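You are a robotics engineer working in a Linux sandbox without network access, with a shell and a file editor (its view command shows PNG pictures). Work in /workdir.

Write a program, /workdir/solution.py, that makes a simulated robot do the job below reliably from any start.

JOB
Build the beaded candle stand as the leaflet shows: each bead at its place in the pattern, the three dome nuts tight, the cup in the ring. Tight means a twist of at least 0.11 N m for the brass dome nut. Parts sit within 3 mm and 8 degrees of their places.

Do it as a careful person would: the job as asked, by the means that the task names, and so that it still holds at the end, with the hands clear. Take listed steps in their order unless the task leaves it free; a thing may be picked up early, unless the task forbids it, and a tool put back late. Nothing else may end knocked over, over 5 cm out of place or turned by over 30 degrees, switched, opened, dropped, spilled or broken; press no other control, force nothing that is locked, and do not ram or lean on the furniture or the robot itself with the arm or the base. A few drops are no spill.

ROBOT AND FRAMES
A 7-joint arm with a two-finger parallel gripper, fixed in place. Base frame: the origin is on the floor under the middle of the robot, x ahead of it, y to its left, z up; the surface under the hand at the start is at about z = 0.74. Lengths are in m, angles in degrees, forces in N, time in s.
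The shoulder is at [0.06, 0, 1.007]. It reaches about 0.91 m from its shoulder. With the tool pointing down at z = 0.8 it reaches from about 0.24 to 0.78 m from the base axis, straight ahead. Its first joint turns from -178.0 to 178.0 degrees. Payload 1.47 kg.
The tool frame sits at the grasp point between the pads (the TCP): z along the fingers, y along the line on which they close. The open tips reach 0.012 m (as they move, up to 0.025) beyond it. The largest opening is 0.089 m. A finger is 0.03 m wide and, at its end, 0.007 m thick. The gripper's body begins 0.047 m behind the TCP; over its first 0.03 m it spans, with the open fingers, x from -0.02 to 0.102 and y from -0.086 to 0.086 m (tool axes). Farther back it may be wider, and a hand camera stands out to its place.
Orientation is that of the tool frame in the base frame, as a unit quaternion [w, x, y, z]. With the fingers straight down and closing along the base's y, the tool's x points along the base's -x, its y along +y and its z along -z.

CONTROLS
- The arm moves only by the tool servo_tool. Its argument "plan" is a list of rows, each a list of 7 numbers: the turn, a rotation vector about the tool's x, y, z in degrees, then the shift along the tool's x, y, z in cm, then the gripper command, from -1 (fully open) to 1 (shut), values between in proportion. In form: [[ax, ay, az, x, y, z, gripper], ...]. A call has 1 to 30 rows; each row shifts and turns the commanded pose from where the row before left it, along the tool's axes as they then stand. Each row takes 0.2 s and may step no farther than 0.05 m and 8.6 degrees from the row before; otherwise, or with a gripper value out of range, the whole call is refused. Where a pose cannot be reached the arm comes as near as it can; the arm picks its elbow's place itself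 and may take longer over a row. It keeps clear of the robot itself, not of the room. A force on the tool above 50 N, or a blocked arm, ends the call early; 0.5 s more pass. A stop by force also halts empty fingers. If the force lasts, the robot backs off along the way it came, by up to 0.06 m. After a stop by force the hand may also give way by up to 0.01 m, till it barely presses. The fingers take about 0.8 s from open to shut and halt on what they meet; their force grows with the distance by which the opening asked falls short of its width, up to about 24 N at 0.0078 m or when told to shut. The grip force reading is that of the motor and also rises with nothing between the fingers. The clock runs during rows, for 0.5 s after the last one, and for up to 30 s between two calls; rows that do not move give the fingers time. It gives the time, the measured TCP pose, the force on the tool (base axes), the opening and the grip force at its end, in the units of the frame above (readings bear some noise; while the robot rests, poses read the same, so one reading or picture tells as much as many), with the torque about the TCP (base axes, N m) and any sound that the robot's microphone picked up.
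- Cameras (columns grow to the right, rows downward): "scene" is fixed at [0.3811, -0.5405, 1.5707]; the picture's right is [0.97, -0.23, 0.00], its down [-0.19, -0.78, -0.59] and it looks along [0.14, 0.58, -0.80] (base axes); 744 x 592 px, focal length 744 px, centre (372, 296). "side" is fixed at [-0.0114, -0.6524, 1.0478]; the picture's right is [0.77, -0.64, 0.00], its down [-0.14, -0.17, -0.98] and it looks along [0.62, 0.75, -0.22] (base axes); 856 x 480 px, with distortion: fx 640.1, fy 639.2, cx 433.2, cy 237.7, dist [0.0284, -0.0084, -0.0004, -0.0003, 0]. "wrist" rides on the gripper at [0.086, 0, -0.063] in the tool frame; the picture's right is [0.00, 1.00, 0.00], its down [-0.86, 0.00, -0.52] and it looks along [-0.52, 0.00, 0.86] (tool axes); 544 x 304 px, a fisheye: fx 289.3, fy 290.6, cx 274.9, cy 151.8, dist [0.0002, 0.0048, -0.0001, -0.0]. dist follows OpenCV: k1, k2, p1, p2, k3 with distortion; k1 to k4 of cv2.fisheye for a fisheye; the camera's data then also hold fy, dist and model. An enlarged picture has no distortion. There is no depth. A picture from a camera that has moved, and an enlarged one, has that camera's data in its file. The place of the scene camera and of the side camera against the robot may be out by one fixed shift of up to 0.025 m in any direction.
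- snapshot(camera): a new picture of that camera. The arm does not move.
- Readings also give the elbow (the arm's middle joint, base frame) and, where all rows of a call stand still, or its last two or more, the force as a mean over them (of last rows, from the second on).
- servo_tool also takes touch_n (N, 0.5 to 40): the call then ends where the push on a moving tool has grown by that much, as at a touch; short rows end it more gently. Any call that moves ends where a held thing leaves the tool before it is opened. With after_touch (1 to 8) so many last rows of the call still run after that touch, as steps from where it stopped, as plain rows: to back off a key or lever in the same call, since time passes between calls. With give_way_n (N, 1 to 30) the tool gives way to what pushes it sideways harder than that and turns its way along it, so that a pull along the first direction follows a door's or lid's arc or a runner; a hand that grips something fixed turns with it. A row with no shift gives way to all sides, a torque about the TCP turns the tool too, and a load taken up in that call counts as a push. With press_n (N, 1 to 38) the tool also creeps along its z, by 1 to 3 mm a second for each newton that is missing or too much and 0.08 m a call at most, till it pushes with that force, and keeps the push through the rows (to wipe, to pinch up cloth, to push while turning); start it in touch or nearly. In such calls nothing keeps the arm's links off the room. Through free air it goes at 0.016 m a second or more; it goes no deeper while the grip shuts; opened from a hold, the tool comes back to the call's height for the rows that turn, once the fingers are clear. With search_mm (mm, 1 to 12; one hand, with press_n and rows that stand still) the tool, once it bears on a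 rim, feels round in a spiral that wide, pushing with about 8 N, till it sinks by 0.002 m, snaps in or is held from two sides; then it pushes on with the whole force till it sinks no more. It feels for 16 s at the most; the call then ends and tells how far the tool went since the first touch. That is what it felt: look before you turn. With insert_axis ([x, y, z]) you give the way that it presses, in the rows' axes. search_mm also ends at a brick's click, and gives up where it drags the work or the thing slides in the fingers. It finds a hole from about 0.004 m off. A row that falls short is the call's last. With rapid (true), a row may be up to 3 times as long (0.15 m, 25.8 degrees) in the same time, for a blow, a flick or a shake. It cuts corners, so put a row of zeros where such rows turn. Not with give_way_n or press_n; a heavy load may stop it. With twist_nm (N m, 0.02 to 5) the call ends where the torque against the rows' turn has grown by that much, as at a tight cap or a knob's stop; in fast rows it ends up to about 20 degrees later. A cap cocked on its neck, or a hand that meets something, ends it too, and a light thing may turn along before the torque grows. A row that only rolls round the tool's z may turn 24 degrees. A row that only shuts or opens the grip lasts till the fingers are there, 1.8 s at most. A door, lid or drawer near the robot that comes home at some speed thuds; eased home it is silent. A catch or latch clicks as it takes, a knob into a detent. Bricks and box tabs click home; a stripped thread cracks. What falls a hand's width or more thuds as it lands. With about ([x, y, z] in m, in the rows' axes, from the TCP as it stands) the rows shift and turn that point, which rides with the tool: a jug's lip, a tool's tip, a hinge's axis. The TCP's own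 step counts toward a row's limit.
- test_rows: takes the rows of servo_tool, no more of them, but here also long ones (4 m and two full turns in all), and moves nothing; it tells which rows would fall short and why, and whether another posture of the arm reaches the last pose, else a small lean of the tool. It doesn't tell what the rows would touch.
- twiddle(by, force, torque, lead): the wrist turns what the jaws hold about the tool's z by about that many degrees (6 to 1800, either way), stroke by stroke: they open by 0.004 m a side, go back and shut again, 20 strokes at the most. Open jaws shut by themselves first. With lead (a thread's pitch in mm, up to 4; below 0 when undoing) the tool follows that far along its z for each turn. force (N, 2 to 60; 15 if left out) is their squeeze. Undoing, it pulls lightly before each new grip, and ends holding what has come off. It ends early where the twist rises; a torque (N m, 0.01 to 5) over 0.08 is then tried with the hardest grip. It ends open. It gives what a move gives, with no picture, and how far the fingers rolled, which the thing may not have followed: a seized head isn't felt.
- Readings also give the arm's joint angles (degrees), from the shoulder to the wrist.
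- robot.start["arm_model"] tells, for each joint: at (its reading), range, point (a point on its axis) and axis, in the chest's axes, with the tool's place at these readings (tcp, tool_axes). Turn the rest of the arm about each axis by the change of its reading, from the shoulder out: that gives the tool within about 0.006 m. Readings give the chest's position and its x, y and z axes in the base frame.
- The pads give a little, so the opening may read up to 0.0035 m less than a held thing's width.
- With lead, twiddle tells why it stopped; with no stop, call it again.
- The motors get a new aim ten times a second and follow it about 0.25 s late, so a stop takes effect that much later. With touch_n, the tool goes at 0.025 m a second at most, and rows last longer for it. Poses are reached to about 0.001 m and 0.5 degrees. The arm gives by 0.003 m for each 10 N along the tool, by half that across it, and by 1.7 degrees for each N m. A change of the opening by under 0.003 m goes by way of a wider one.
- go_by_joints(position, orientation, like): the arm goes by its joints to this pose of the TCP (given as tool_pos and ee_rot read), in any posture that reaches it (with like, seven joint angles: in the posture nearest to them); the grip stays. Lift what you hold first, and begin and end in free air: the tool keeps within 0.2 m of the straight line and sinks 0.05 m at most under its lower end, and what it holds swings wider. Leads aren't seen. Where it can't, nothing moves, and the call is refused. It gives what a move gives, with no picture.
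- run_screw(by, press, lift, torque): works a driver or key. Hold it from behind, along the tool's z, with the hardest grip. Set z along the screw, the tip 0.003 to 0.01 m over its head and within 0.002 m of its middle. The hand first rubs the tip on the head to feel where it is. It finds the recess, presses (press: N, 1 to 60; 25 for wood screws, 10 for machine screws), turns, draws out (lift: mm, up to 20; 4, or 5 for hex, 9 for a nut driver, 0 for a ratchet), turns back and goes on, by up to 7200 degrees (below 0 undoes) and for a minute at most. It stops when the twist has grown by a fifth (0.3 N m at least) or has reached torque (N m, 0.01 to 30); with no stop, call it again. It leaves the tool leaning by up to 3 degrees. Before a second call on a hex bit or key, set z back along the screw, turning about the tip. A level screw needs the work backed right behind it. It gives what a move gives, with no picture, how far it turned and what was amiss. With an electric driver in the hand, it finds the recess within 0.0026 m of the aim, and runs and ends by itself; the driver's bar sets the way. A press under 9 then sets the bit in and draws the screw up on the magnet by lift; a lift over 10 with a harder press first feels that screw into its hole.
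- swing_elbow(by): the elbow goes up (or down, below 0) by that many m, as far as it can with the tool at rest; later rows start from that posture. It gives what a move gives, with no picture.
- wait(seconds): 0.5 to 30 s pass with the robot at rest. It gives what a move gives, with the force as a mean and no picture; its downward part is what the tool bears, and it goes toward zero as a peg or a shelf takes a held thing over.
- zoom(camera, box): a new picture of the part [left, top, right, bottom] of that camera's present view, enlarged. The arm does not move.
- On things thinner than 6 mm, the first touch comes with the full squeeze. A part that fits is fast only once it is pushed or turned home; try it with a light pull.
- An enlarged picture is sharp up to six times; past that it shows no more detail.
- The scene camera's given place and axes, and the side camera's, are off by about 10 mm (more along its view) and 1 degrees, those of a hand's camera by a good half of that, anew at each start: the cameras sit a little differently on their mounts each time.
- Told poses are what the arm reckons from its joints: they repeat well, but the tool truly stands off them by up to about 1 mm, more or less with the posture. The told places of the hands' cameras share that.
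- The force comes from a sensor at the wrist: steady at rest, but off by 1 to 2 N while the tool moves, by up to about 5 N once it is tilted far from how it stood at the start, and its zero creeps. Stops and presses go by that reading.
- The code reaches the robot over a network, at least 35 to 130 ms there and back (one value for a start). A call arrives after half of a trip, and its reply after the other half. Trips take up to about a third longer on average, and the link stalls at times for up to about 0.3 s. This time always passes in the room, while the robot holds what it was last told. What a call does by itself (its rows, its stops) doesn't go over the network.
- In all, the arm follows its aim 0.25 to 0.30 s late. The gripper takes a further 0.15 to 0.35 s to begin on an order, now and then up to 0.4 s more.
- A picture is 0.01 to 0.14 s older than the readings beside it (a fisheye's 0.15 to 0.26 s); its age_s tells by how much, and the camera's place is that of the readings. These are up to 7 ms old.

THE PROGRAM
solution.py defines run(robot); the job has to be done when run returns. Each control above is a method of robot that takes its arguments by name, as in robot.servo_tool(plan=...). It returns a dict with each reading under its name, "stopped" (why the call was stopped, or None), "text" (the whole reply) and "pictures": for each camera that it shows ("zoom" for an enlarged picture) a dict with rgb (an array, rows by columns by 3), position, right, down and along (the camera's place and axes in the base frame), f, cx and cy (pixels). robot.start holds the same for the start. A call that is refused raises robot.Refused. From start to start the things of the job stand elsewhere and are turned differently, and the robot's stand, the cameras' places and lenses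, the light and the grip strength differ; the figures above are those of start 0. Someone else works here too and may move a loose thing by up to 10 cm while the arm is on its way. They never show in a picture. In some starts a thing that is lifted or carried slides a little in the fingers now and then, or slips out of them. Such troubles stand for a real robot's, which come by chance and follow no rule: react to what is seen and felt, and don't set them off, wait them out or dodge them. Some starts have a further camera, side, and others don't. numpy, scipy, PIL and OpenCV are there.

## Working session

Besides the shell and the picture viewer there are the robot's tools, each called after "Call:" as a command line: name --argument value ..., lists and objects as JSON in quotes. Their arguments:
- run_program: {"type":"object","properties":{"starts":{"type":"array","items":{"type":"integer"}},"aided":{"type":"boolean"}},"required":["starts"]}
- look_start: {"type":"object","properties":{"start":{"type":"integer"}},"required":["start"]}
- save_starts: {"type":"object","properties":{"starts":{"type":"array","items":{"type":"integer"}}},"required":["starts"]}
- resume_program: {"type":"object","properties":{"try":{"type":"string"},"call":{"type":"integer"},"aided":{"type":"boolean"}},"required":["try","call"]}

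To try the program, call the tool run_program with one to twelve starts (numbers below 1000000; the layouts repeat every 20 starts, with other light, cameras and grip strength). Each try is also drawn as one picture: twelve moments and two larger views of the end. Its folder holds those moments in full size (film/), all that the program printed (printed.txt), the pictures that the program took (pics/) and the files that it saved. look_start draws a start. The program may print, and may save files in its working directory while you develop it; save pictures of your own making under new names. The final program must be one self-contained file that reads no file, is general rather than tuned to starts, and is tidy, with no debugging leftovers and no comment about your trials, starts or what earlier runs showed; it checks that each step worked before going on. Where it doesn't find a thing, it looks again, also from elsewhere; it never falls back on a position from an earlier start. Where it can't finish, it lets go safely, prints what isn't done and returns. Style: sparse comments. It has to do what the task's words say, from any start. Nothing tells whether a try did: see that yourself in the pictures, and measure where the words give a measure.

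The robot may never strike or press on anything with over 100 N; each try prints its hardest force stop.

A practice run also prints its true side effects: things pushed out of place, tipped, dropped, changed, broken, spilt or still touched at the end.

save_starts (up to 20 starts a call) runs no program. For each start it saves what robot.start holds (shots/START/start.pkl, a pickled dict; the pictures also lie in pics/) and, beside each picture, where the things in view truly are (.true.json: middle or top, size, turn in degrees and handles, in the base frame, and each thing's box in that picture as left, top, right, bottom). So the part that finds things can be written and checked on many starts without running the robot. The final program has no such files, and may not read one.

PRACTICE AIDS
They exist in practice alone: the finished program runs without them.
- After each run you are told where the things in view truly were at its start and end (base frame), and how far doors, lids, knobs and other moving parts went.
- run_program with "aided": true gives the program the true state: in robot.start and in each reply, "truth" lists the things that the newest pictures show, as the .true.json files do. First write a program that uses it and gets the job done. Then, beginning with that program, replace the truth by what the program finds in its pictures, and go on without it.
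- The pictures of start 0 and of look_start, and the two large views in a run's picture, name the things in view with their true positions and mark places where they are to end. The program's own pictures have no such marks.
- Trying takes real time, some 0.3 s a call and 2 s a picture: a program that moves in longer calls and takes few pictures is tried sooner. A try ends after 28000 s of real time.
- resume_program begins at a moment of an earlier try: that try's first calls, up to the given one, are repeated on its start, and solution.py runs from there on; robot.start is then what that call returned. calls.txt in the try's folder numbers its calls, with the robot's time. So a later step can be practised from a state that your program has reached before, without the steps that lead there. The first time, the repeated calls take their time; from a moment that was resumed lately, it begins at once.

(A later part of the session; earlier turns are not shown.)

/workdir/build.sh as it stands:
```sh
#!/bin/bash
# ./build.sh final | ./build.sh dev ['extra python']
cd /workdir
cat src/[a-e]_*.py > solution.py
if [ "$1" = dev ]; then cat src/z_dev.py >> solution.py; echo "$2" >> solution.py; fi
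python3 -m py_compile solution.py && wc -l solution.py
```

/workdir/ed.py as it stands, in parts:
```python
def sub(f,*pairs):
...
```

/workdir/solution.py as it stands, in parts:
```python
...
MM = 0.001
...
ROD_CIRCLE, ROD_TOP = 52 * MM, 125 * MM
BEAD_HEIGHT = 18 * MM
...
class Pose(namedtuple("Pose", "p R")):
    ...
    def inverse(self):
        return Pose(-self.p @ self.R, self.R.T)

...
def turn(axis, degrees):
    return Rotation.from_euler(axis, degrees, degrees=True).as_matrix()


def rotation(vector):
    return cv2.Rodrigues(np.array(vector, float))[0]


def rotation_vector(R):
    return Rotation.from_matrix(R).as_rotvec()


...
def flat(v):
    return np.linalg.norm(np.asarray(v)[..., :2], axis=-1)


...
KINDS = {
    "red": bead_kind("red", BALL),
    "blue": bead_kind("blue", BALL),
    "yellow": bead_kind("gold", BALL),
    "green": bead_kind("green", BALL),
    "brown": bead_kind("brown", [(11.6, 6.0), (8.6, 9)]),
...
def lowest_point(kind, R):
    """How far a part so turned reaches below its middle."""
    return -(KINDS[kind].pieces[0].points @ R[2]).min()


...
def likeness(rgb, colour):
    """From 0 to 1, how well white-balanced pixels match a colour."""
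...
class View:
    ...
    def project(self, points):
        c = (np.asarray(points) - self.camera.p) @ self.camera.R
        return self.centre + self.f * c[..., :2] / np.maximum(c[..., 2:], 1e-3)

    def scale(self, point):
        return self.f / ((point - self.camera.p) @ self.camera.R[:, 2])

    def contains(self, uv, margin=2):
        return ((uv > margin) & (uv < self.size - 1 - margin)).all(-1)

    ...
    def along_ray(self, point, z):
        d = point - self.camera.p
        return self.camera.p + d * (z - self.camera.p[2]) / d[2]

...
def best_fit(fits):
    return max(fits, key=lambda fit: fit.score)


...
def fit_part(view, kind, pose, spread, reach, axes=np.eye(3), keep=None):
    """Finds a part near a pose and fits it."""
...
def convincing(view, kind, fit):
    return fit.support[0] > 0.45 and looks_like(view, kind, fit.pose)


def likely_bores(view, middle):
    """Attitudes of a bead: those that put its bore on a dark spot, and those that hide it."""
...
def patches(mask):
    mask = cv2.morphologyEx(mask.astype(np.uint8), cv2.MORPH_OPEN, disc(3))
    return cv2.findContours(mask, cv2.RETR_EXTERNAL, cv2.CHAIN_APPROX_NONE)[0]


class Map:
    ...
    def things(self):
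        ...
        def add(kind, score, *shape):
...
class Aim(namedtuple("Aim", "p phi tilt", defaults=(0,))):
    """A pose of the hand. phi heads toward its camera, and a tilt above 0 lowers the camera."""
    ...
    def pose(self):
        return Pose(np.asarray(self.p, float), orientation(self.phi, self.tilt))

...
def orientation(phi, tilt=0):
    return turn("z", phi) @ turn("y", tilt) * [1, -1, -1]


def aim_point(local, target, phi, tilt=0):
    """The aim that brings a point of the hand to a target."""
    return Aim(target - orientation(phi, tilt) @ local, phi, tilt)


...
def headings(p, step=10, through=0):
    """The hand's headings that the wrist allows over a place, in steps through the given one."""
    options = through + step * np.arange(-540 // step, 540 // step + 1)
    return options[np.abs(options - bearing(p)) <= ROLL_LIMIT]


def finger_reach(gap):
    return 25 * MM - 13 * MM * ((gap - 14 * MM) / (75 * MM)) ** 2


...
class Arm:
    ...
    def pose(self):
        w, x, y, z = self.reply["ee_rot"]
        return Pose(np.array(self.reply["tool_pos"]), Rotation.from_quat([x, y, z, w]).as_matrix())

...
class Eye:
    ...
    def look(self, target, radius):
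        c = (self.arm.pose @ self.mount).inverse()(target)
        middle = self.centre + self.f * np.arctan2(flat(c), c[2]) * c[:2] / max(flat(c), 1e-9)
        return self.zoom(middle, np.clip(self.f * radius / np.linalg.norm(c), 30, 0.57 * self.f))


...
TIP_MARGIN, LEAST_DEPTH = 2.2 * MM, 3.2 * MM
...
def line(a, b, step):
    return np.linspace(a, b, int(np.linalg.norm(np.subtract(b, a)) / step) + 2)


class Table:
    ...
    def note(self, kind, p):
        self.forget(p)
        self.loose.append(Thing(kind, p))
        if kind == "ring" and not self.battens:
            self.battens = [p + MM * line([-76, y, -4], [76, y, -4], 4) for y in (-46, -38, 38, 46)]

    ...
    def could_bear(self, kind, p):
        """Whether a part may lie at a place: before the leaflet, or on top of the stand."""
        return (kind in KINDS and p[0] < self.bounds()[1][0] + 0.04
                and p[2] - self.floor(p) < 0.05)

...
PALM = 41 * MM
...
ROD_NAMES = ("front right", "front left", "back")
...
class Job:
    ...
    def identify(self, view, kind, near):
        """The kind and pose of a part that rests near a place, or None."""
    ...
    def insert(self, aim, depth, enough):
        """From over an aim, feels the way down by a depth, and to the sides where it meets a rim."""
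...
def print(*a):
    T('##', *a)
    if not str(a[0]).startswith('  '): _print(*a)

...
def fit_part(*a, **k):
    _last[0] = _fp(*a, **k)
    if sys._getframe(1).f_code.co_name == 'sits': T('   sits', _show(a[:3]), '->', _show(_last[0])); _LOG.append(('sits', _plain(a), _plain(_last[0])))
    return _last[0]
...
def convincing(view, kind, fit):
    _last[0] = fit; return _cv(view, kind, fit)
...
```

```bash
cd /workdir && cat src/e_job.py
```

```text
# ---------------------------------------------------------------- the job

SURVEY_Z = TABLE_Z + 0.35
# Rounds of looks, counted from the middle of the work: how far ahead, and how far to either side.
SURVEYS = ((-0.06, (0, 0.235)), (-0.17, (-0.1, 0.12, 0.33)), (0.01, (-0.05, 0.15, 0.34)))
HOME = Aim(np.array([0.55, 0.0, TRAVEL_Z + 0.06]), 0)
LOOK_HEIGHT, LOOK_GAP = 55 * MM, 50 * MM
PAD_CREEP = 0.8 * MM
HOVER = 17 * MM
PALM = 41 * MM
TOUCH_N = 4.0
PLAY = 2.5 * MM
ROD_NAMES = ("front right", "front left", "back")
RING_PLACE = (RING_SEAT + KINDS["ring"].half) * UP
CUP_PLACE = (RING_TOP - CUP_FOOT + KINDS["cup"].half) * UP
PITCH, TIGHT = 0.8, 0.145
SEARCH = [turn("z", angle) @ [radius * MM, 0, 0]
          for radius in (0.9, 1.8) for angle in (180, 0, 120, 300, 60, 240)]


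class Job:
    def __init__(self, robot):
        self.robot = robot
        self.arm = Arm(robot)
        self.eye = Eye(robot, self.arm)
        self.table = Table()
        self.kind = self.held = None
        self.retrying = False
        self.lookout = np.array([0.61, 0.0, SURVEY_Z])

    # ---- looking

    def overviews(self, round_=0):
        ahead, stops = SURVEYS[round_]
        for side in (1, -1) if self.arm.aim.phi > 0 else (-1, 1):
            for aside in stops:
                self.arm.travel(drawn_in(Aim(self.lookout + [ahead, -aside * side, 0], 90 * side)))
                yield self.eye.wide()

    def balance_colours(self, view):
        view.adjust(self.eye.mount, np.ones(3))
        chart = Map(view)
        gain = TABLE_COLOUR / np.median(chart.rgb[chart.valid & (Map.GRID[..., 0] < 0.48)], 0)
        self.eye.gain = gain / gain[1]
        view.adjust(self.eye.mount, self.eye.gain)

    def first_sight_of_stand(self):
        for view in self.overviews():
            self.balance_colours(view)
            for kind, p in Map(view).things():
                if kind == "base":
                    close = self.eye.look(p + 0.04 * UP, 0.12)
                    pose = find_bare_stand(close, at_height(p, TABLE_Z))
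                    if pose:
                        return close, pose
        raise Failure("the base is not in sight")

    def calibrate(self):
        """Finds the stand and, by looking at it from all round, how the hand camera sits."""
        self.arm.reset_posture(Aim(np.array([0.5, 0.0, SURVEY_Z]), 90))
        self.eye.mount = self.eye.told
        sights = [self.first_sight_of_stand()]
        middle = sights[0][1].p
        for phi, side in ((130, 0.03), (45, -0.03), (-45, 0.03), (-130, -0.03)):
            self.arm.travel(aim_point([0, side, 0], at_height(middle, TRAVEL_Z), phi))
            view = self.eye.wide()
            pose = find_bare_stand(view, middle)
            if pose:
                sights.append((view, pose))
        if len(sights) < 4:
            raise Failure("the rods could not be made out")
        mount, stand, error = solve_mount(*zip(*sights), self.eye.told)
        if error > 1.5 * MM:
            raise Failure("the views of the stand disagree")
        self.eye.mount, self.table.stand = mount, stand
        self.lookout = at_height(stand.p, SURVEY_Z)

    def locate_stand(self):
        """Measures again where the stand is, for it slides at a light push."""
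        table, phi = self.table, 90 if self.arm.aim.phi > 0 else -90
        for phi, from_afar in ((phi, False), (phi, True), (-phi, True)):
            pose = table.stand
            if from_afar:
                self.arm.travel(drawn_in(aim_point([-0.1, 0, 0], at_height(pose.p, SURVEY_Z), phi)))
                pose = find_stand(self.eye.wide(), table.fitted, pose, 0.12) or pose
            self.arm.travel(aim_point([-0.02, 0, 0], at_height(pose.p, TRAVEL_Z + 0.02), phi))
            pose = find_stand(self.eye.wide(), table.fitted, pose, 12 * MM)
            if pose:
                table.stand = pose
                return
        raise Failure("the stand could not be made out")

    def seen_at(self, kind, place, play=PLAY):
        """The pose of a part that is at a place of the stand, within some play in height, or None."""
        phi_now = self.arm.aim.phi
        sides = sorted(headings(self.table.stand.p, 60, phi_now), key=lambda a: abs(a - phi_now))
        for count, phi in enumerate(sides[:4]):
            if count == 1:
                self.locate_stand()
            due = self.table.stand @ Pose(place, np.eye(3))
            z = max(TRAVEL_Z, due.p[2] + 1.6 * KINDS[kind].radius)
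            self.arm.travel(aim_point([-0.02, 0, 0], at_height(due.p, z), phi))
            pose = find_fitted(self.eye.look(due.p, 1.3 * KINDS[kind].radius + 0.015), kind, due)
            if pose and flat(pose.p - due.p) < 3 * MM and abs(pose.p[2] - due.p[2]) < play:
                return pose
        return None

    def identify(self, view, kind, near):
        """The kind and pose of a part that rests near a place, or None."""
        lift = 10 * MM if kind == "ring" else 0
        near = view.along_ray(near, self.table.floor(near) + KINDS[kind].half + lift)
        for name in {"yellow": ("yellow", "nut"), "nut": ("nut", "yellow")}.get(kind, (kind,)):
            pose = find_part(view, name, near)
            if pose and name == "ring":
                return name, pose
            if pose:
                rest = view.along_ray(pose.p, self.table.floor(pose.p) + lowest_point(name, pose.R))
                if np.linalg.norm(rest - pose.p) < 0.07 * np.linalg.norm(rest - view.camera.p):
                    return name, Pose(rest, pose.R)
        return None

    def scan(self, chart, zoom):
        """Notes the loose parts on a map that are not known yet."""
        view = close = chart.view
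        for kind, p in chart.things():
            known = [self.table.stand(t.p) for t in self.table.fitted] + [t.p for t in self.table.loose]
            if (not self.table.could_bear(kind, p)
                    or any(flat(view.along_ray(p, q[2]) - q) < 12 * MM for q in known)):
                continue
            margin = KINDS[kind].radius + 12 * MM
            if zoom and (close is view or not close.contains(close.project(p), margin * close.scale(p))):
                close = self.eye.look(p, margin + 0.04)
            part = self.identify(close, kind, p)
            if part:
                self.table.note(part[0], part[1].p)

    def survey(self, round_=0):
        self.arm.rise()
        self.arm.opening = WIDEST_GAP
        self.table.loose = []
        if not self.table.trays:
            self.table.trays = find_trays([Map(view) for view in self.overviews()])
        for view in self.overviews(round_):
            self.scan(Map(view), zoom=True)
            if len(self.table.fitted) >= np.size(PATTERN):
                self.scan(Map(view, TABLE_Z + ROD_TOP + 5 * MM), zoom=True)

    def choose(self, kind):
        """The place of the handiest part of a kind and a way to take it; looks round if need be."""
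        table = self.table
        for round_ in range(len(SURVEYS) + 1):
            places = [t.p for t in table.loose if t.kind == kind]
            for place in sorted(places, key=lambda p: flat(p - SHOULDER) + 3 * table.remoteness(p)):
                grasp = table.grasp(kind, Pose(place, np.eye(3)), self.arm.aim.phi)
                if grasp:
                    return place, grasp
            if round_ < len(SURVEYS):
                self.survey(round_)
        raise Failure(f"no {kind} part is in sight that the hand can get at")

    # ---- taking parts

    def look_closely(self, kind, place, grasp):
        """Goes over a part and gives its pose, or None if it is no longer there."""
        self.arm.rise()
        self.arm.opening = max(grasp.width + 2 * JAW_SLACK, LOOK_GAP)
        self.arm.travel(self.over(grasp.aim, kind))
        view = self.eye.look(place, KINDS[kind].radius + 0.04)
        part = self.identify(view, kind, place)
        self.table.forget(place)
        if part:
            self.table.note(part[0], part[1].p)
        self.scan(Map(view), zoom=False)
        return part[1] if part and part[0] == kind else None

    def over(self, aim, kind):
        """An aim above a grasp from which the part is seen between the fingers."""
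        obstacles = self.table.obstacles(aim.p)
        aim = drawn_in(aim.shifted((2 if kind == "ring" else 1) * LOOK_HEIGHT * UP))
        while clearance(aim, self.arm.opening, obstacles) < 8 * MM:
            aim = drawn_in(aim.shifted(5 * MM * UP))
        return aim

    def pick(self, kind):
        """One try at lifting a part; tells whether the hand has it."""
        part = self.look_closely(kind, *self.choose(kind))
        grasp = part and self.table.grasp(kind, part, self.arm.aim.phi)
        if not grasp:
            return False
        aim, width = grasp
        arm, above = self.arm, self.over(aim, kind)
        arm.opening = width + 2 * JAW_SLACK
        if abs(aim.phi - arm.aim.phi) + abs(aim.tilt - arm.aim.tilt) > 20:
            arm.travel(above)
        else:
            arm.go(above, rest=1)
        if arm.move(aim, rest=1, touch_n=TOUCH_N):
            self.kind, self.held = kind, arm.pose.inverse() @ part
            arm.grip(0)
            if -4.5 * MM < arm.gap - width < 1.5 * MM:
                self.table.forget(part.p)
                if kind != "ring":
                    self.held.p[1] = 0
                if kind == "nut":
                    self.held.p[2] -= PAD_CREEP
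                arm.go(above, step=20 * MM)
                return True
            self.release()
        self.table.failed_grasps.append(aim)
        self.table.forget(part.p)
        arm.go(above, step=20 * MM)
        return False

    def holding(self):
        return self.kind is not None and self.arm.gap > 6 * MM

    def well_held(self):
        """Whether the part is upright in the hand, and a nut also on the wrist's axis."""
        return lean(-self.held.R) < UPRIGHT and (self.kind != "nut" or abs(self.held.p[0]) < 2 * MM)

    def check_hold(self):
        if not self.holding():
            raise Failure("the part slipped out of the fingers")

    def carry(self, aim):
        self.arm.travel(aim)
        self.check_hold()

    def insert(self, aim, depth, enough):
        """From over an aim, feels the way down by a depth, and to the sides where it meets a rim."""
        arm = self.arm
        arm.go(aim.shifted(4 * MM * UP), step=4 * MM, rest=1)
        centre, deepest = aim, -np.inf
        for offset in SEARCH:
            for force in (TOUCH_N, 1.5 * TOUCH_N):
                goal = arm.aim._replace(p=at_height(arm.aim.p, aim.p[2] - depth))
                arm.move(goal, step=min(4 * MM, depth / 6), touch_n=force)
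                self.check_hold()
                reached = aim.p[2] - arm.pose.p[2]
                if reached > min(depth - 4 * MM, 2 * enough):
                    break
            if reached > enough:
                return
            if reached > deepest + 0.5 * MM:
                centre, deepest = aim._replace(p=arm.pose.p), reached
            arm.move(centre.shifted(aim.pose.R @ offset + 2.5 * MM * UP), step=MM, rest=1)
        raise Failure(f"the {self.kind} part did not go in")

    def release(self):
        self.arm.grip(min(self.arm.gap + 2 * JAW_SLACK + MM, WIDEST_GAP))
        self.kind = self.held = None

    def put_down(self):
        """Sets what the hand holds on a free spot of the table."""
        aim = self.table.put_down(self.kind, self.held, self.arm.aim, self.arm.gap)
        if not aim:
            raise Failure("there is no free spot on the table")
        self.carry(aim.shifted(25 * MM * UP))
        self.arm.move(aim, step=3 * MM, touch_n=TOUCH_N)
        self.table.note(self.kind, (self.arm.pose @ self.held).p)
        self.release()
        self.arm.go(self.arm.aim.shifted(30 * MM * UP), step=10 * MM)

    def fetch(self, kind):
        """Gets a part upright into the upright hand, by way of the table where need be."""
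        for _ in range(8):
            if self.pick(kind):
                if (self.arm.aim.tilt == 0 or lean(-self.held.R) < 4) and self.well_held():
                    return
                self.put_down()
        raise Failure(f"the {kind} part could not be taken")

    # ---- building

    def on_rod(self, rod, height):
        return self.table.stand(RODS[rod] + height * UP)

    def rod_headings(self, rod):
        """Headings from which no other rod is behind this one, the clearest background first."""
        tip = self.on_rod(rod, ROD_TOP)

        def clutter(phi):
            behind = tip - turn("z", phi) @ [0.11, 0, 0]
            room = [flat(t.p - behind) - KINDS[t.kind].radius for t in self.table.loose]
            return abs(phi) / 6000 - min(room + [0.05])

        return sorted(headings(tip, 60, heading(self.table.stand.R[:, 0])), key=clutter)

    def gauge(self, view):
        """Measures how the held part sits in the fingers. Tells whether it was made out."""
        gap = self.arm.gap if self.kind == "ring" else 2 * KINDS[self.kind].radius
        held = find_held(view, self.kind, self.held, gap)
        if held:
            self.held = held
            if not self.well_held():
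                raise Failure("the part has shifted in the fingers")
        return bool(held)

    def underside_to(self, target, phi):
        tilt = righting_tilt(self.kind, self.held.R[:, 2])[0]
        underside = self.held(-KINDS[self.kind].half * UP)
        return aim_point(underside, target, phi, tilt if abs(tilt) > 3 else 0)

    def line_up(self, rod, covered):
        """Brings the held part over a rod. Gives the aim at which it is level with the tip."""
        for count in range(4):
            if count == 1:
                self.locate_stand()
            phi = self.rod_headings(rod)[max(count - 1, 0)]
            tip = self.on_rod(rod, ROD_TOP)
            self.carry(self.underside_to(tip + HOVER * UP, phi))
            view = self.eye.look(tip + 12 * MM * UP, 30 * MM)
            tip = find_tip(view, tip, ROD_TOP - covered)
            if self.gauge(view) and tip is not None:
                return self.underside_to(tip, phi)
        raise Failure("the part and the rod's tip could not be made out")

    def thread_bead(self, kind, rod, covered):
        self.fetch(kind)
        aim = self.line_up(rod, covered)
        self.insert(aim, min(ROD_TOP - covered - MM, self.held.p[2] + BEAD_HEIGHT / 2 + PALM), 7 * MM)
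        self.release()

    def ring_over_rods(self, height):
        ring = self.arm.aim.pose @ self.held
        swing = wrap(heading(self.table.stand.R[:, 0]) - heading(ring.R[:, 0]), 120)
        return self.underside_to(self.table.stand(height * UP), self.arm.aim.phi + swing)

    def set_ring(self):
        self.locate_stand()
        self.fetch("ring")
        self.carry(self.ring_over_rods(ROD_TOP + HOVER))
        if not self.gauge(self.eye.look((self.arm.pose @ self.held).p, 0.1)):
            raise Failure("the ring could not be made out in the hand")
        self.insert(self.ring_over_rods(ROD_TOP), ROD_TOP - RING_SEAT - MM, 7 * MM)
        self.release()

    def set_cup(self):
        self.locate_stand()
        ring = self.seen_at("ring", RING_PLACE)
        if not ring:
            raise Failure("the ring could not be made out")
        bore = at_height(ring.p, TABLE_Z + RING_TOP)
        self.fetch("cup")
        for phi in sorted(headings(bore, 60, heading(self.table.stand.R[:, 1])), key=abs)[:3]:
            self.carry(self.underside_to(bore + 30 * MM * UP, phi))
            if self.gauge(self.eye.look((self.arm.pose @ self.held).p, 0.05)):
                self.insert(self.underside_to(bore, phi), CUP_FOOT + MM, CUP_FOOT - 3 * MM)
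                self.release()
                return
        raise Failure("the cup could not be made out in the hand")

    def fit(self, kind, place, mount):
        """Mounts a part, unless a try that broke off has left it there, and sees that it sits."""
        play = 2 * PLAY if kind in BEADS else PLAY
        if not (self.retrying and self.seen_at(kind, place, play)):
            mount()
            if not self.seen_at(kind, place, play):
                raise Failure("the part is not at its place")
        self.table.fitted.append(Thing(kind, place))

    def twiddle(self, **options):
        reply = self.robot.twiddle(**options)
        self.arm.sync(reply)
        self.arm.opening = self.arm.gap
        self.kind = self.held = None
        return reply

    def fit_nut(self, rod):
        place = RODS[rod] + (RING_TOP + KINDS["nut"].half) * UP
        self.locate_stand()
        nut = self.retrying and self.seen_at("nut", place + PLAY * UP, 2 * PLAY)
        if nut:
            self.arm.opening = 2 * (KINDS["nut"].radius + JAW_SLACK)
            local = (finger_reach(2 * KINDS["nut"].radius) - KINDS["nut"].depth + MM) * UP
            aim = aim_point(local, nut.p, self.rod_headings(rod)[0])
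            self.arm.travel(aim.shifted(25 * MM * UP))
            self.arm.go(aim, touch_n=TOUCH_N)
        else:
            self.fetch("nut")
            self.insert(self.line_up(rod, RING_TOP), 5.8 * MM, 1.8 * MM)
        for _ in range(4):
            stopped = self.twiddle(by=1080, lead=PITCH, torque=TIGHT)["stopped"]
            if stopped:
                break
        if "torque asked for" not in (stopped or ""):
            raise Failure(f"the nut did not get tight ({stopped})")
        if not self.seen_at("nut", place):
            raise Failure("the nut is not down on the ring")
        self.table.fitted.append(Thing("nut", place))

    def steps(self):
        yield "finding the stand", self.calibrate
        yield "finding the parts", self.survey
        for level, colours in enumerate(PATTERN):
            covered = BASE_HEIGHT + level * BEAD_HEIGHT
            for rod, colour in enumerate(colours):
                place = RODS[rod] + (covered + BEAD_HEIGHT / 2) * UP
                yield (f"{colour} bead on the {ROD_NAMES[rod]} rod",
                       partial(self.fit, colour, place, partial(self.thread_bead, colour, rod, covered)))
        yield "ring", partial(self.fit, "ring", RING_PLACE, self.set_ring)
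        for rod, name in enumerate(ROD_NAMES):
            yield f"dome nut on the {name} rod", partial(self.fit_nut, rod)
        yield "cup", partial(self.fit, "cup", CUP_PLACE, self.set_cup)

    def recover(self):
        """Gets the hand empty and over everything."""
        arm = self.arm
        if self.holding() and arm.aim.p[2] < TRAVEL_Z - 2 * MM:
            if not arm.move(raised(arm.aim), touch_n=1.5 * TOUCH_N):
                self.release()
        arm.rise()
        if self.holding():
            self.put_down()
        elif self.kind:
            self.table.loose = []
            arm.grip(WIDEST_GAP)
        self.kind = self.held = None
        if arm.twisted():
            arm.reset_posture(HOME)

    def attempt(self, name, step):
        for count in range(5):
            self.retrying = count > 0
            try:
                self.recover()
                step()
                return True
            except (Failure, self.robot.Refused) as trouble:
                print(f"{name}: {trouble}")
        return False

    def withdraw(self):
        self.arm.go(raised(self.arm.aim, SURVEY_Z))


def run(robot):
    job = Job(robot)
    steps = list(job.steps())
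    while steps and job.attempt(*steps[0]):
        steps.pop(0)
    job.attempt("withdrawing", job.withdraw)
    print("Not done: " + "; ".join(name for name, _ in steps) if steps else "The stand is built.")
```

```bash
cd /workdir && cat src/z_dev.py; cat st.py; cat tr.sh; ls runs | tail -5; df -h . | tail -1
```

```text
# ---- DEV HOOKS
import pickle, traceback, sys
np.set_printoptions(suppress=True, linewidth=200, precision=4)
RESUME = None
STOP = 99
AFTER = None
_LOG = []
_trace = open('trace.txt', 'w')
_print = print
def T(*a):
    _print(*a, file=_trace); _trace.flush()
def print(*a):
    T('##', *a)
    if not str(a[0]).startswith('  '): _print(*a)

class Proxy:
    def __init__(s, r, n=0):
        s._r = r; s.n = n; s.start = r.start; s.Refused = r.Refused; s.truth = None
    def __getattr__(s, name):
        f = getattr(s._r, name)
        def call(**kw):
            s.n += 1
            out = f(**kw)
            if out.get('truth'): s.truth = out['truth']
            if name in ('zoom', 'snapshot'): return out
            w, x, y, z = out['ee_rot']; R = Rotation.from_quat([x, y, z, w]).as_matrix()
            T(s.n, name, len(kw.get('plan', [])), {k: v for k, v in kw.items() if k != 'plan'} or '', 't', out['clock'], out['tool_pos'], 'phi %.1f tilt %.1f' % (heading(R[:, 0]), -np.degrees(np.arcsin(R[2, 0]))),
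              'F', out['ft_force'], 'M', out['ft_torque'], 'gap', out['finger_gap'], out['finger_force'], 'j3,7', out['joint angles'][2], out['joint angles'][6], out['stopped'] or '',
              {k: v for k, v in out.items() if k not in ('stopped', 'clock', 'tool_pos', 'ee_rot', 'ft_force', 'ft_torque', 'finger_gap', 'finger_force', 'joint angles', 'elbow', 'chest position', 'chest axes', 'text', 'pictures', 'truth') and not k.startswith('joints allow')} or '')
            if 'sound' in out['text'] or 'heard' in out['text']: T('   TEXT', out['text'][-200:])
            return out
        return call

def _plain(x):
    if isinstance(x, Pose): return ('Pose', x.p.copy(), x.R.copy())
    if isinstance(x, View): return ('View', x.n, _plain(x.hand), _plain(x.hand.inverse() @ x.camera), x.gain_)
    if isinstance(x, (list, tuple)): return [_plain(y) for y in x]
    return None if callable(x) else x
def _show(x):
    if isinstance(x, Pose): return f'{x.p} lean {lean(x.R):.1f} to {heading(x.R[:,2]):.0f} yaw {heading(x.R[:,0]):.1f}'
    if isinstance(x, View): return f'pic{x.n}'
    if isinstance(x, (list, tuple)): return '(' + ', '.join(_show(y) for y in x) + ')'
    return '' if callable(x) else str(x)
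_last = [None]
_fs = fit_shape
def fit_shape(*a, **k):
    _last[0] = _fs(*a, **k); return _last[0]
_fp = fit_part
def fit_part(*a, **k):
    _last[0] = _fp(*a, **k)
    if sys._getframe(1).f_code.co_name == 'sits': T('   sits', _show(a[:3]), '->', _show(_last[0])); _LOG.append(('sits', _plain(a), _plain(_last[0])))
    return _last[0]
_cv = convincing
def convincing(view, kind, fit):
    _last[0] = fit; return _cv(view, kind, fit)
def _spy(name):
    f = globals()[name]
    def g(*a, **k):
        out = f(*a, **k)
        T('  ', name, _show(a[:3]) if name not in ('solve_mount', 'find_stand') else '', '->', _show(out), _last[0].support.round(2)); _LOG.append((name, _plain(a), _plain(out)))
        return out
    globals()[name] = g
for _n in [n for n in list(globals()) if n.startswith('find_') and n not in ('find_edges', 'find_trays', 'find_bead', 'find_nut', 'find_cup', 'find_ring')] + ['solve_mount']: _spy(_n)
_adj = View.adjust
def _adjust(s, mount, gain): s.gain_ = np.array(gain); _adj(s, mount, gain)
View.adjust = _adjust
_z = Eye.zoom
def _zoom(s, *a):
    v = _z(s, *a); v.n = s.robot.n; _LOG.append(('view', [_plain(v)], s.robot.truth)); return v
Eye.zoom = _zoom

def _unplain(x):
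    if isinstance(x, tuple) and x[0] == 'Pose': return Pose(x[1], x[2])
    return [_unplain(y) for y in x] if isinstance(x, list) else x

_att = Job.attempt
_CK = {}
def _attempt(s, name, step):
    i = [n for n, _ in s.steps()].index(name) if name in [n for n, _ in s.steps()] else 98
    if RESUME and i < RESUME[1]: return True
    if RESUME and i == RESUME[1]:
        c = pickle.load(open(f'/workdir/runs/{RESUME[0]}/ck.pkl', 'rb'))[i]
        for k, v in c['table'].items(): setattr(s.table, k, _unplain(v))
        s.table.loose = [Thing(*t) for t in s.table.loose]; s.table.fitted = [Thing(*t) for t in s.table.fitted]
        s.eye.told, s.eye.mount, s.eye.gain = _unplain(c['eye']); s.arm.opening = c['opening']; s.lookout = at_height(s.table.stand.p, SURVEY_Z)
        for t in list(s.table.loose): s.table.note(*t)
    _CK[i] = dict(call=s.robot.n, table={k: _plain(v) for k, v in vars(s.table).items()}, eye=_plain([s.eye.told, s.eye.mount, s.eye.gain]), opening=s.arm.opening)
    pickle.dump(_CK, open('ck.pkl', 'wb'))
    if STOP <= i < 98: return True
    T('== step', i, name, 'call', s.robot.n)
    ok = _att(s, name, step)
    if i == 1: T('loose', sorted((t.kind, t.p.round(3).tolist()) for t in s.table.loose), _show(s.table.trays))
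    return ok
Job.attempt = _attempt
_init = Job.__init__
_JOB = []
def _jinit(s, robot): _init(s, robot); _JOB.append(s)
Job.__init__ = _jinit

_run = run
def run(robot):
    n = pickle.load(open(f'/workdir/runs/{RESUME[0]}/ck.pkl', 'rb'))[RESUME[1]]['call'] if RESUME else 0
    px = Proxy(robot, n)
    try:
        _run(px)
        s = _JOB[0]
        _CK[len(list(s.steps()))] = dict(call=s.robot.n, table={k: _plain(v) for k, v in vars(s.table).items()}, eye=_plain([s.eye.told, s.eye.mount, s.eye.gain]), opening=s.arm.opening)
        pickle.dump(_CK, open('ck.pkl', 'wb'))
        if AFTER: AFTER(s)
    except Exception:
        print(traceback.format_exc()[-1500:])
    finally:
        pickle.dump(_LOG, open('log.pkl', 'wb')); _trace.close()

DROPS = {}
_carry = Job.carry
def _dropcarry(s, aim):
    q = DROPS.get(s.kind)
    if q and sys._getframe(1).f_code.co_name != 'put_down':
        share = q.pop(0); a = s.arm; a.rise(); hi = raised(aim)
        a.move(Aim(*(x + share * (y - x) for x, y in zip(a.aim, hi))))
        T('DROP', s.kind, share, (a.pose @ s.held).p); _print('DROP', s.kind, share)
        a.grip(min(a.gap + 8 * MM, WIDEST_GAP)); a.grip(0)
        raise Failure('forced slip')
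    _carry(s, aim)
Job.carry = _dropcarry
import sys,re,glob,collections
for d in sorted(glob.glob(f'/workdir/runs/{sys.argv[1]}*')):
    t=open(d+'/trace.txt').read()
    m=re.search(r'^loose (\[.*\]) \(',t,re.M)
    L=eval(m.group(1)) if m else []
    c=collections.Counter(k for k,_ in L)
    want=dict(red=3,blue=3,yellow=3,brown=3,white=3,nut=3,cup=1,ring=1,green=1)
    diff={k:c[k]-n for k,n in want.items() if c[k]!=n}
    parts=re.split(r'^== step ',t,flags=re.M)[1:]
    out=[]
    for p in parts:
        i=int(p.split()[0]); n=len(re.findall(r'^\d+ (servo|twid|go_)',p,re.M)); k=len(re.findall(r"'touch_n': 6",p))
        sv=len(re.findall(r', 1\.0[89]\d*\] phi',p))
        if 2<=i<98 and (n>24 or k>1 or (k and i>17)): out.append(f'{i}:{n}c/{k}p/{sv}s')
    print(d.split('/')[-1],diff,' '.join(out))
#!/bin/bash
# tr.sh run pattern before after
sed "s/servo_tool//; s/ M \[[^]]*\]//; s/{'mean force[^}]*}//; s/j3,7/j/; s/{'touch_n': \([0-9.]*\)}/T\1/" runs/$1/trace.txt | grep -B${3:-8} -A${4:-0} -m${5:-9} -E "$2" | cut -c1-${W:-190}
028_start41
029_start41
030_start45
031_start0
032_start45
/dev/vda        252G  5.3G   76G   7% /
```

```bash
cd /workdir && cat ed.py; ./build.sh final; awk 'length>100 {print FILENAME": "FNR": "length}' src/[a-e]_*.py; python3 -m pyflakes solution.py 2>&1 | head; python3 - <<'E'
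import re,ast
s=open('solution.py').read()
t=ast.parse(s)
names=set()
for n in ast.walk(t):
    if isinstance(n,(ast.FunctionDef,ast.ClassDef)): names.add(n.name)
for n in t.body:
    if isinstance(n,ast.Assign):
        for x in ast.walk(n.targets[0]):
            if isinstance(x,ast.Name): names.add(x.id)
for n in sorted(names):
    if len(re.findall(r'\b'+n+r'\b',s))<2: print('unused',n)
E
```

```text
def sub(f,*pairs):
    import glob
    p=glob.glob(f'/workdir/src/{f}_*.py')[0]; s=open(p).read()
    for a,b in zip(pairs[::2],pairs[1::2]):
        if isinstance(a,tuple):
            i=s.index(a[0]); j=s.index(a[1],i) if a[1] else len(s); s=s[:i]+b+s[j:]
        else:
            assert s.count(a)==1,(s.count(a),a); s=s.replace(a,b)
    open(p,'w').write(s)
1508 solution.py
src/b_vision.py: 243: 102
src/b_vision.py: 248: 102
src/b_vision.py: 426: 109
src/b_vision.py: 461: 102
src/c_arm.py: 122: 106
src/c_arm.py: 133: 103
src/d_plan.py: 49: 107
src/d_plan.py: 158: 106
src/d_plan.py: 168: 105
src/d_plan.py: 199: 101
src/d_plan.py: 208: 103
src/e_job.py: 96: 102
src/e_job.py: 128: 104
src/e_job.py: 133: 105
src/e_job.py: 232: 101
src/e_job.py: 323: 102
src/e_job.py: 402: 105
python3.13: No module named pyflakes
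unused __call__
unused __matmul__
```

```bash
cd /workdir && python3 - <<'E'
from ed import sub
sub('b',
'''        fallen = best_fit(fit_part(view, kind, Pose(best.pose.p, R), (10, 10, 10, 15, 15, 15), 4 * MM)
                          for R in likely_bores(view, best.pose.p))
''','''        fallen = best_fit(
            fit_part(view, kind, Pose(best.pose.p, R), (10, 10, 10, 15, 15, 15), 4 * MM)
            for R in likely_bores(view, best.pose.p))
''',
'''    p, R = best.pose
    return Pose(p, R if R[2, 2] > 0 else R @ turn("x", 180)) if convincing(view, kind, best) else None
''','''    if not convincing(view, kind, best):
        return None
    p, R = best.pose
    return Pose(p, R if R[2, 2] > 0 else R @ turn("x", 180))
''',
'''        total, seen = (cv2.filter2D(np.float32(a), -1, kernel / kernel.sum(), borderType=cv2.BORDER_CONSTANT)
                       for a in (score * valid, valid))
''','''        total, seen = (
            cv2.filter2D(np.float32(a), -1, kernel / kernel.sum(), borderType=cv2.BORDER_CONSTANT)
            for a in (score * valid, valid))
''',
'''        other_kits = [cv2.convexHull(patch) for patch in patches(likeness(rgb, "blue") * valid > 0.05)
                      if cv2.contourArea(patch) > 4000]
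''','''        bluish = patches(likeness(rgb, "blue") * valid > 0.05)
        other_kits = [cv2.convexHull(patch) for patch in bluish if cv2.contourArea(patch) > 4000]
''')
sub('c',
'''            if self.reply["stopped"] or np.linalg.norm(self.pose.p - path[first:first + 30][-1]) > 6 * MM:
''','''            short = np.linalg.norm(self.pose.p - path[first:first + 30][-1])
            if self.reply["stopped"] or short > 6 * MM:
''',
'''        error = self.commanded.inverse() @ self.pose
        self.commanded = self.commanded @ Pose(0.4 * error.p, rotation(0.3 * rotation_vector(error.R)))
''','''        p, R = self.commanded.inverse() @ self.pose
        self.commanded = self.commanded @ Pose(0.4 * p, rotation(0.3 * rotation_vector(R)))
''')
sub('d',
'''    profile = np.r_[line([radius, foot], [radius, top], step)[1:], line([radius, top], [0, top], step)[1:]]
''','''    profile = np.r_[line([radius, foot], [radius, top], step)[1:],
                    line([radius, top], [0, top], step)[1:]]
''',
'''                holds += [(cost + 2 * (wanted - depth) / MM, [shift * MM, 0, finger_reach(width) - depth])
''','''                holds += [(cost + 2 * (wanted - depth) / MM,
                           [shift * MM, 0, finger_reach(width) - depth])
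''',
'''                options += [(cost + extra, Aim(part.p - R @ local, phi, tilt)) for extra, local in holds]
''','''                options += [(cost + extra, Aim(part.p - R @ local, phi, tilt))
                            for extra, local in holds]
''',
'''        height = max(lowest_point(kind, orientation(0, tilt) @ held.R) + 0.5 * MM, tips + TIP_MARGIN)
''','''        underside = lowest_point(kind, orientation(0, tilt) @ held.R)
        height = max(underside + 0.5 * MM, tips + TIP_MARGIN)
''',
'''                    options += [(cost + 0.01 * abs(phi - hand.phi), aim_point(held.p, spot, phi, tilt))
                                for phi in headings(spot, 20)]
''','''                    options += [(cost + 0.01 * abs(phi - hand.phi),
                                 aim_point(held.p, spot, phi, tilt)) for phi in headings(spot, 20)]
''')
sub('e',
'''"""The pose of a part that is at a place of the stand, within some play in height, or None."""''',
'''"""The pose of a part at a place of the stand, within some play in height, or None."""''',
'''        view = close = chart.view
        for kind, p in chart.things():
            known = [self.table.stand(t.p) for t in self.table.fitted] + [t.p for t in self.table.loose]
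            if (not self.table.could_bear(kind, p)
                    or any(flat(view.along_ray(p, q[2]) - q) < 12 * MM for q in known)):
                continue
            margin = KINDS[kind].radius + 12 * MM
            if zoom and (close is view or not close.contains(close.project(p), margin * close.scale(p))):
                close = self.eye.look(p, margin + 0.04)
            part = self.identify(close, kind, p)
            if part:
                self.table.note(part[0], part[1].p)
''','''        table = self.table
        view = close = chart.view
        for kind, p in chart.things():
            known = [table.stand(t.p) for t in table.fitted] + [t.p for t in table.loose]
            if (not table.could_bear(kind, p)
                    or any(flat(view.along_ray(p, q[2]) - q) < 12 * MM for q in known)):
                continue
            margin = KINDS[kind].radius + 12 * MM
            in_sight = close.contains(close.project(p), margin * close.scale(p))
            if zoom and (close is view or not in_sight):
                close = self.eye.look(p, margin + 0.04)
            part = self.identify(close, kind, p)
            if part:
                table.note(part[0], part[1].p)
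''',
'''        self.insert(aim, min(ROD_TOP - covered - MM, self.held.p[2] + BEAD_HEIGHT / 2 + PALM), 7 * MM)
''','''        depth = min(ROD_TOP - covered - MM, self.held.p[2] + BEAD_HEIGHT / 2 + PALM)
        self.insert(aim, depth, 7 * MM)
''',
'''                yield (f"{colour} bead on the {ROD_NAMES[rod]} rod",
                       partial(self.fit, colour, place, partial(self.thread_bead, colour, rod, covered)))
''','''                thread = partial(self.thread_bead, colour, rod, covered)
                yield (f"{colour} bead on the {ROD_NAMES[rod]} rod",
                       partial(self.fit, colour, place, thread))
''')
E
./build.sh final; awk 'length>100 {print FILENAME": "FNR": "length}' src/[a-e]_*.py; cp solution.py final_a.py; ./build.sh dev
```

```text
1521 solution.py
src/e_job.py: 234: 101
1650 solution.py
```

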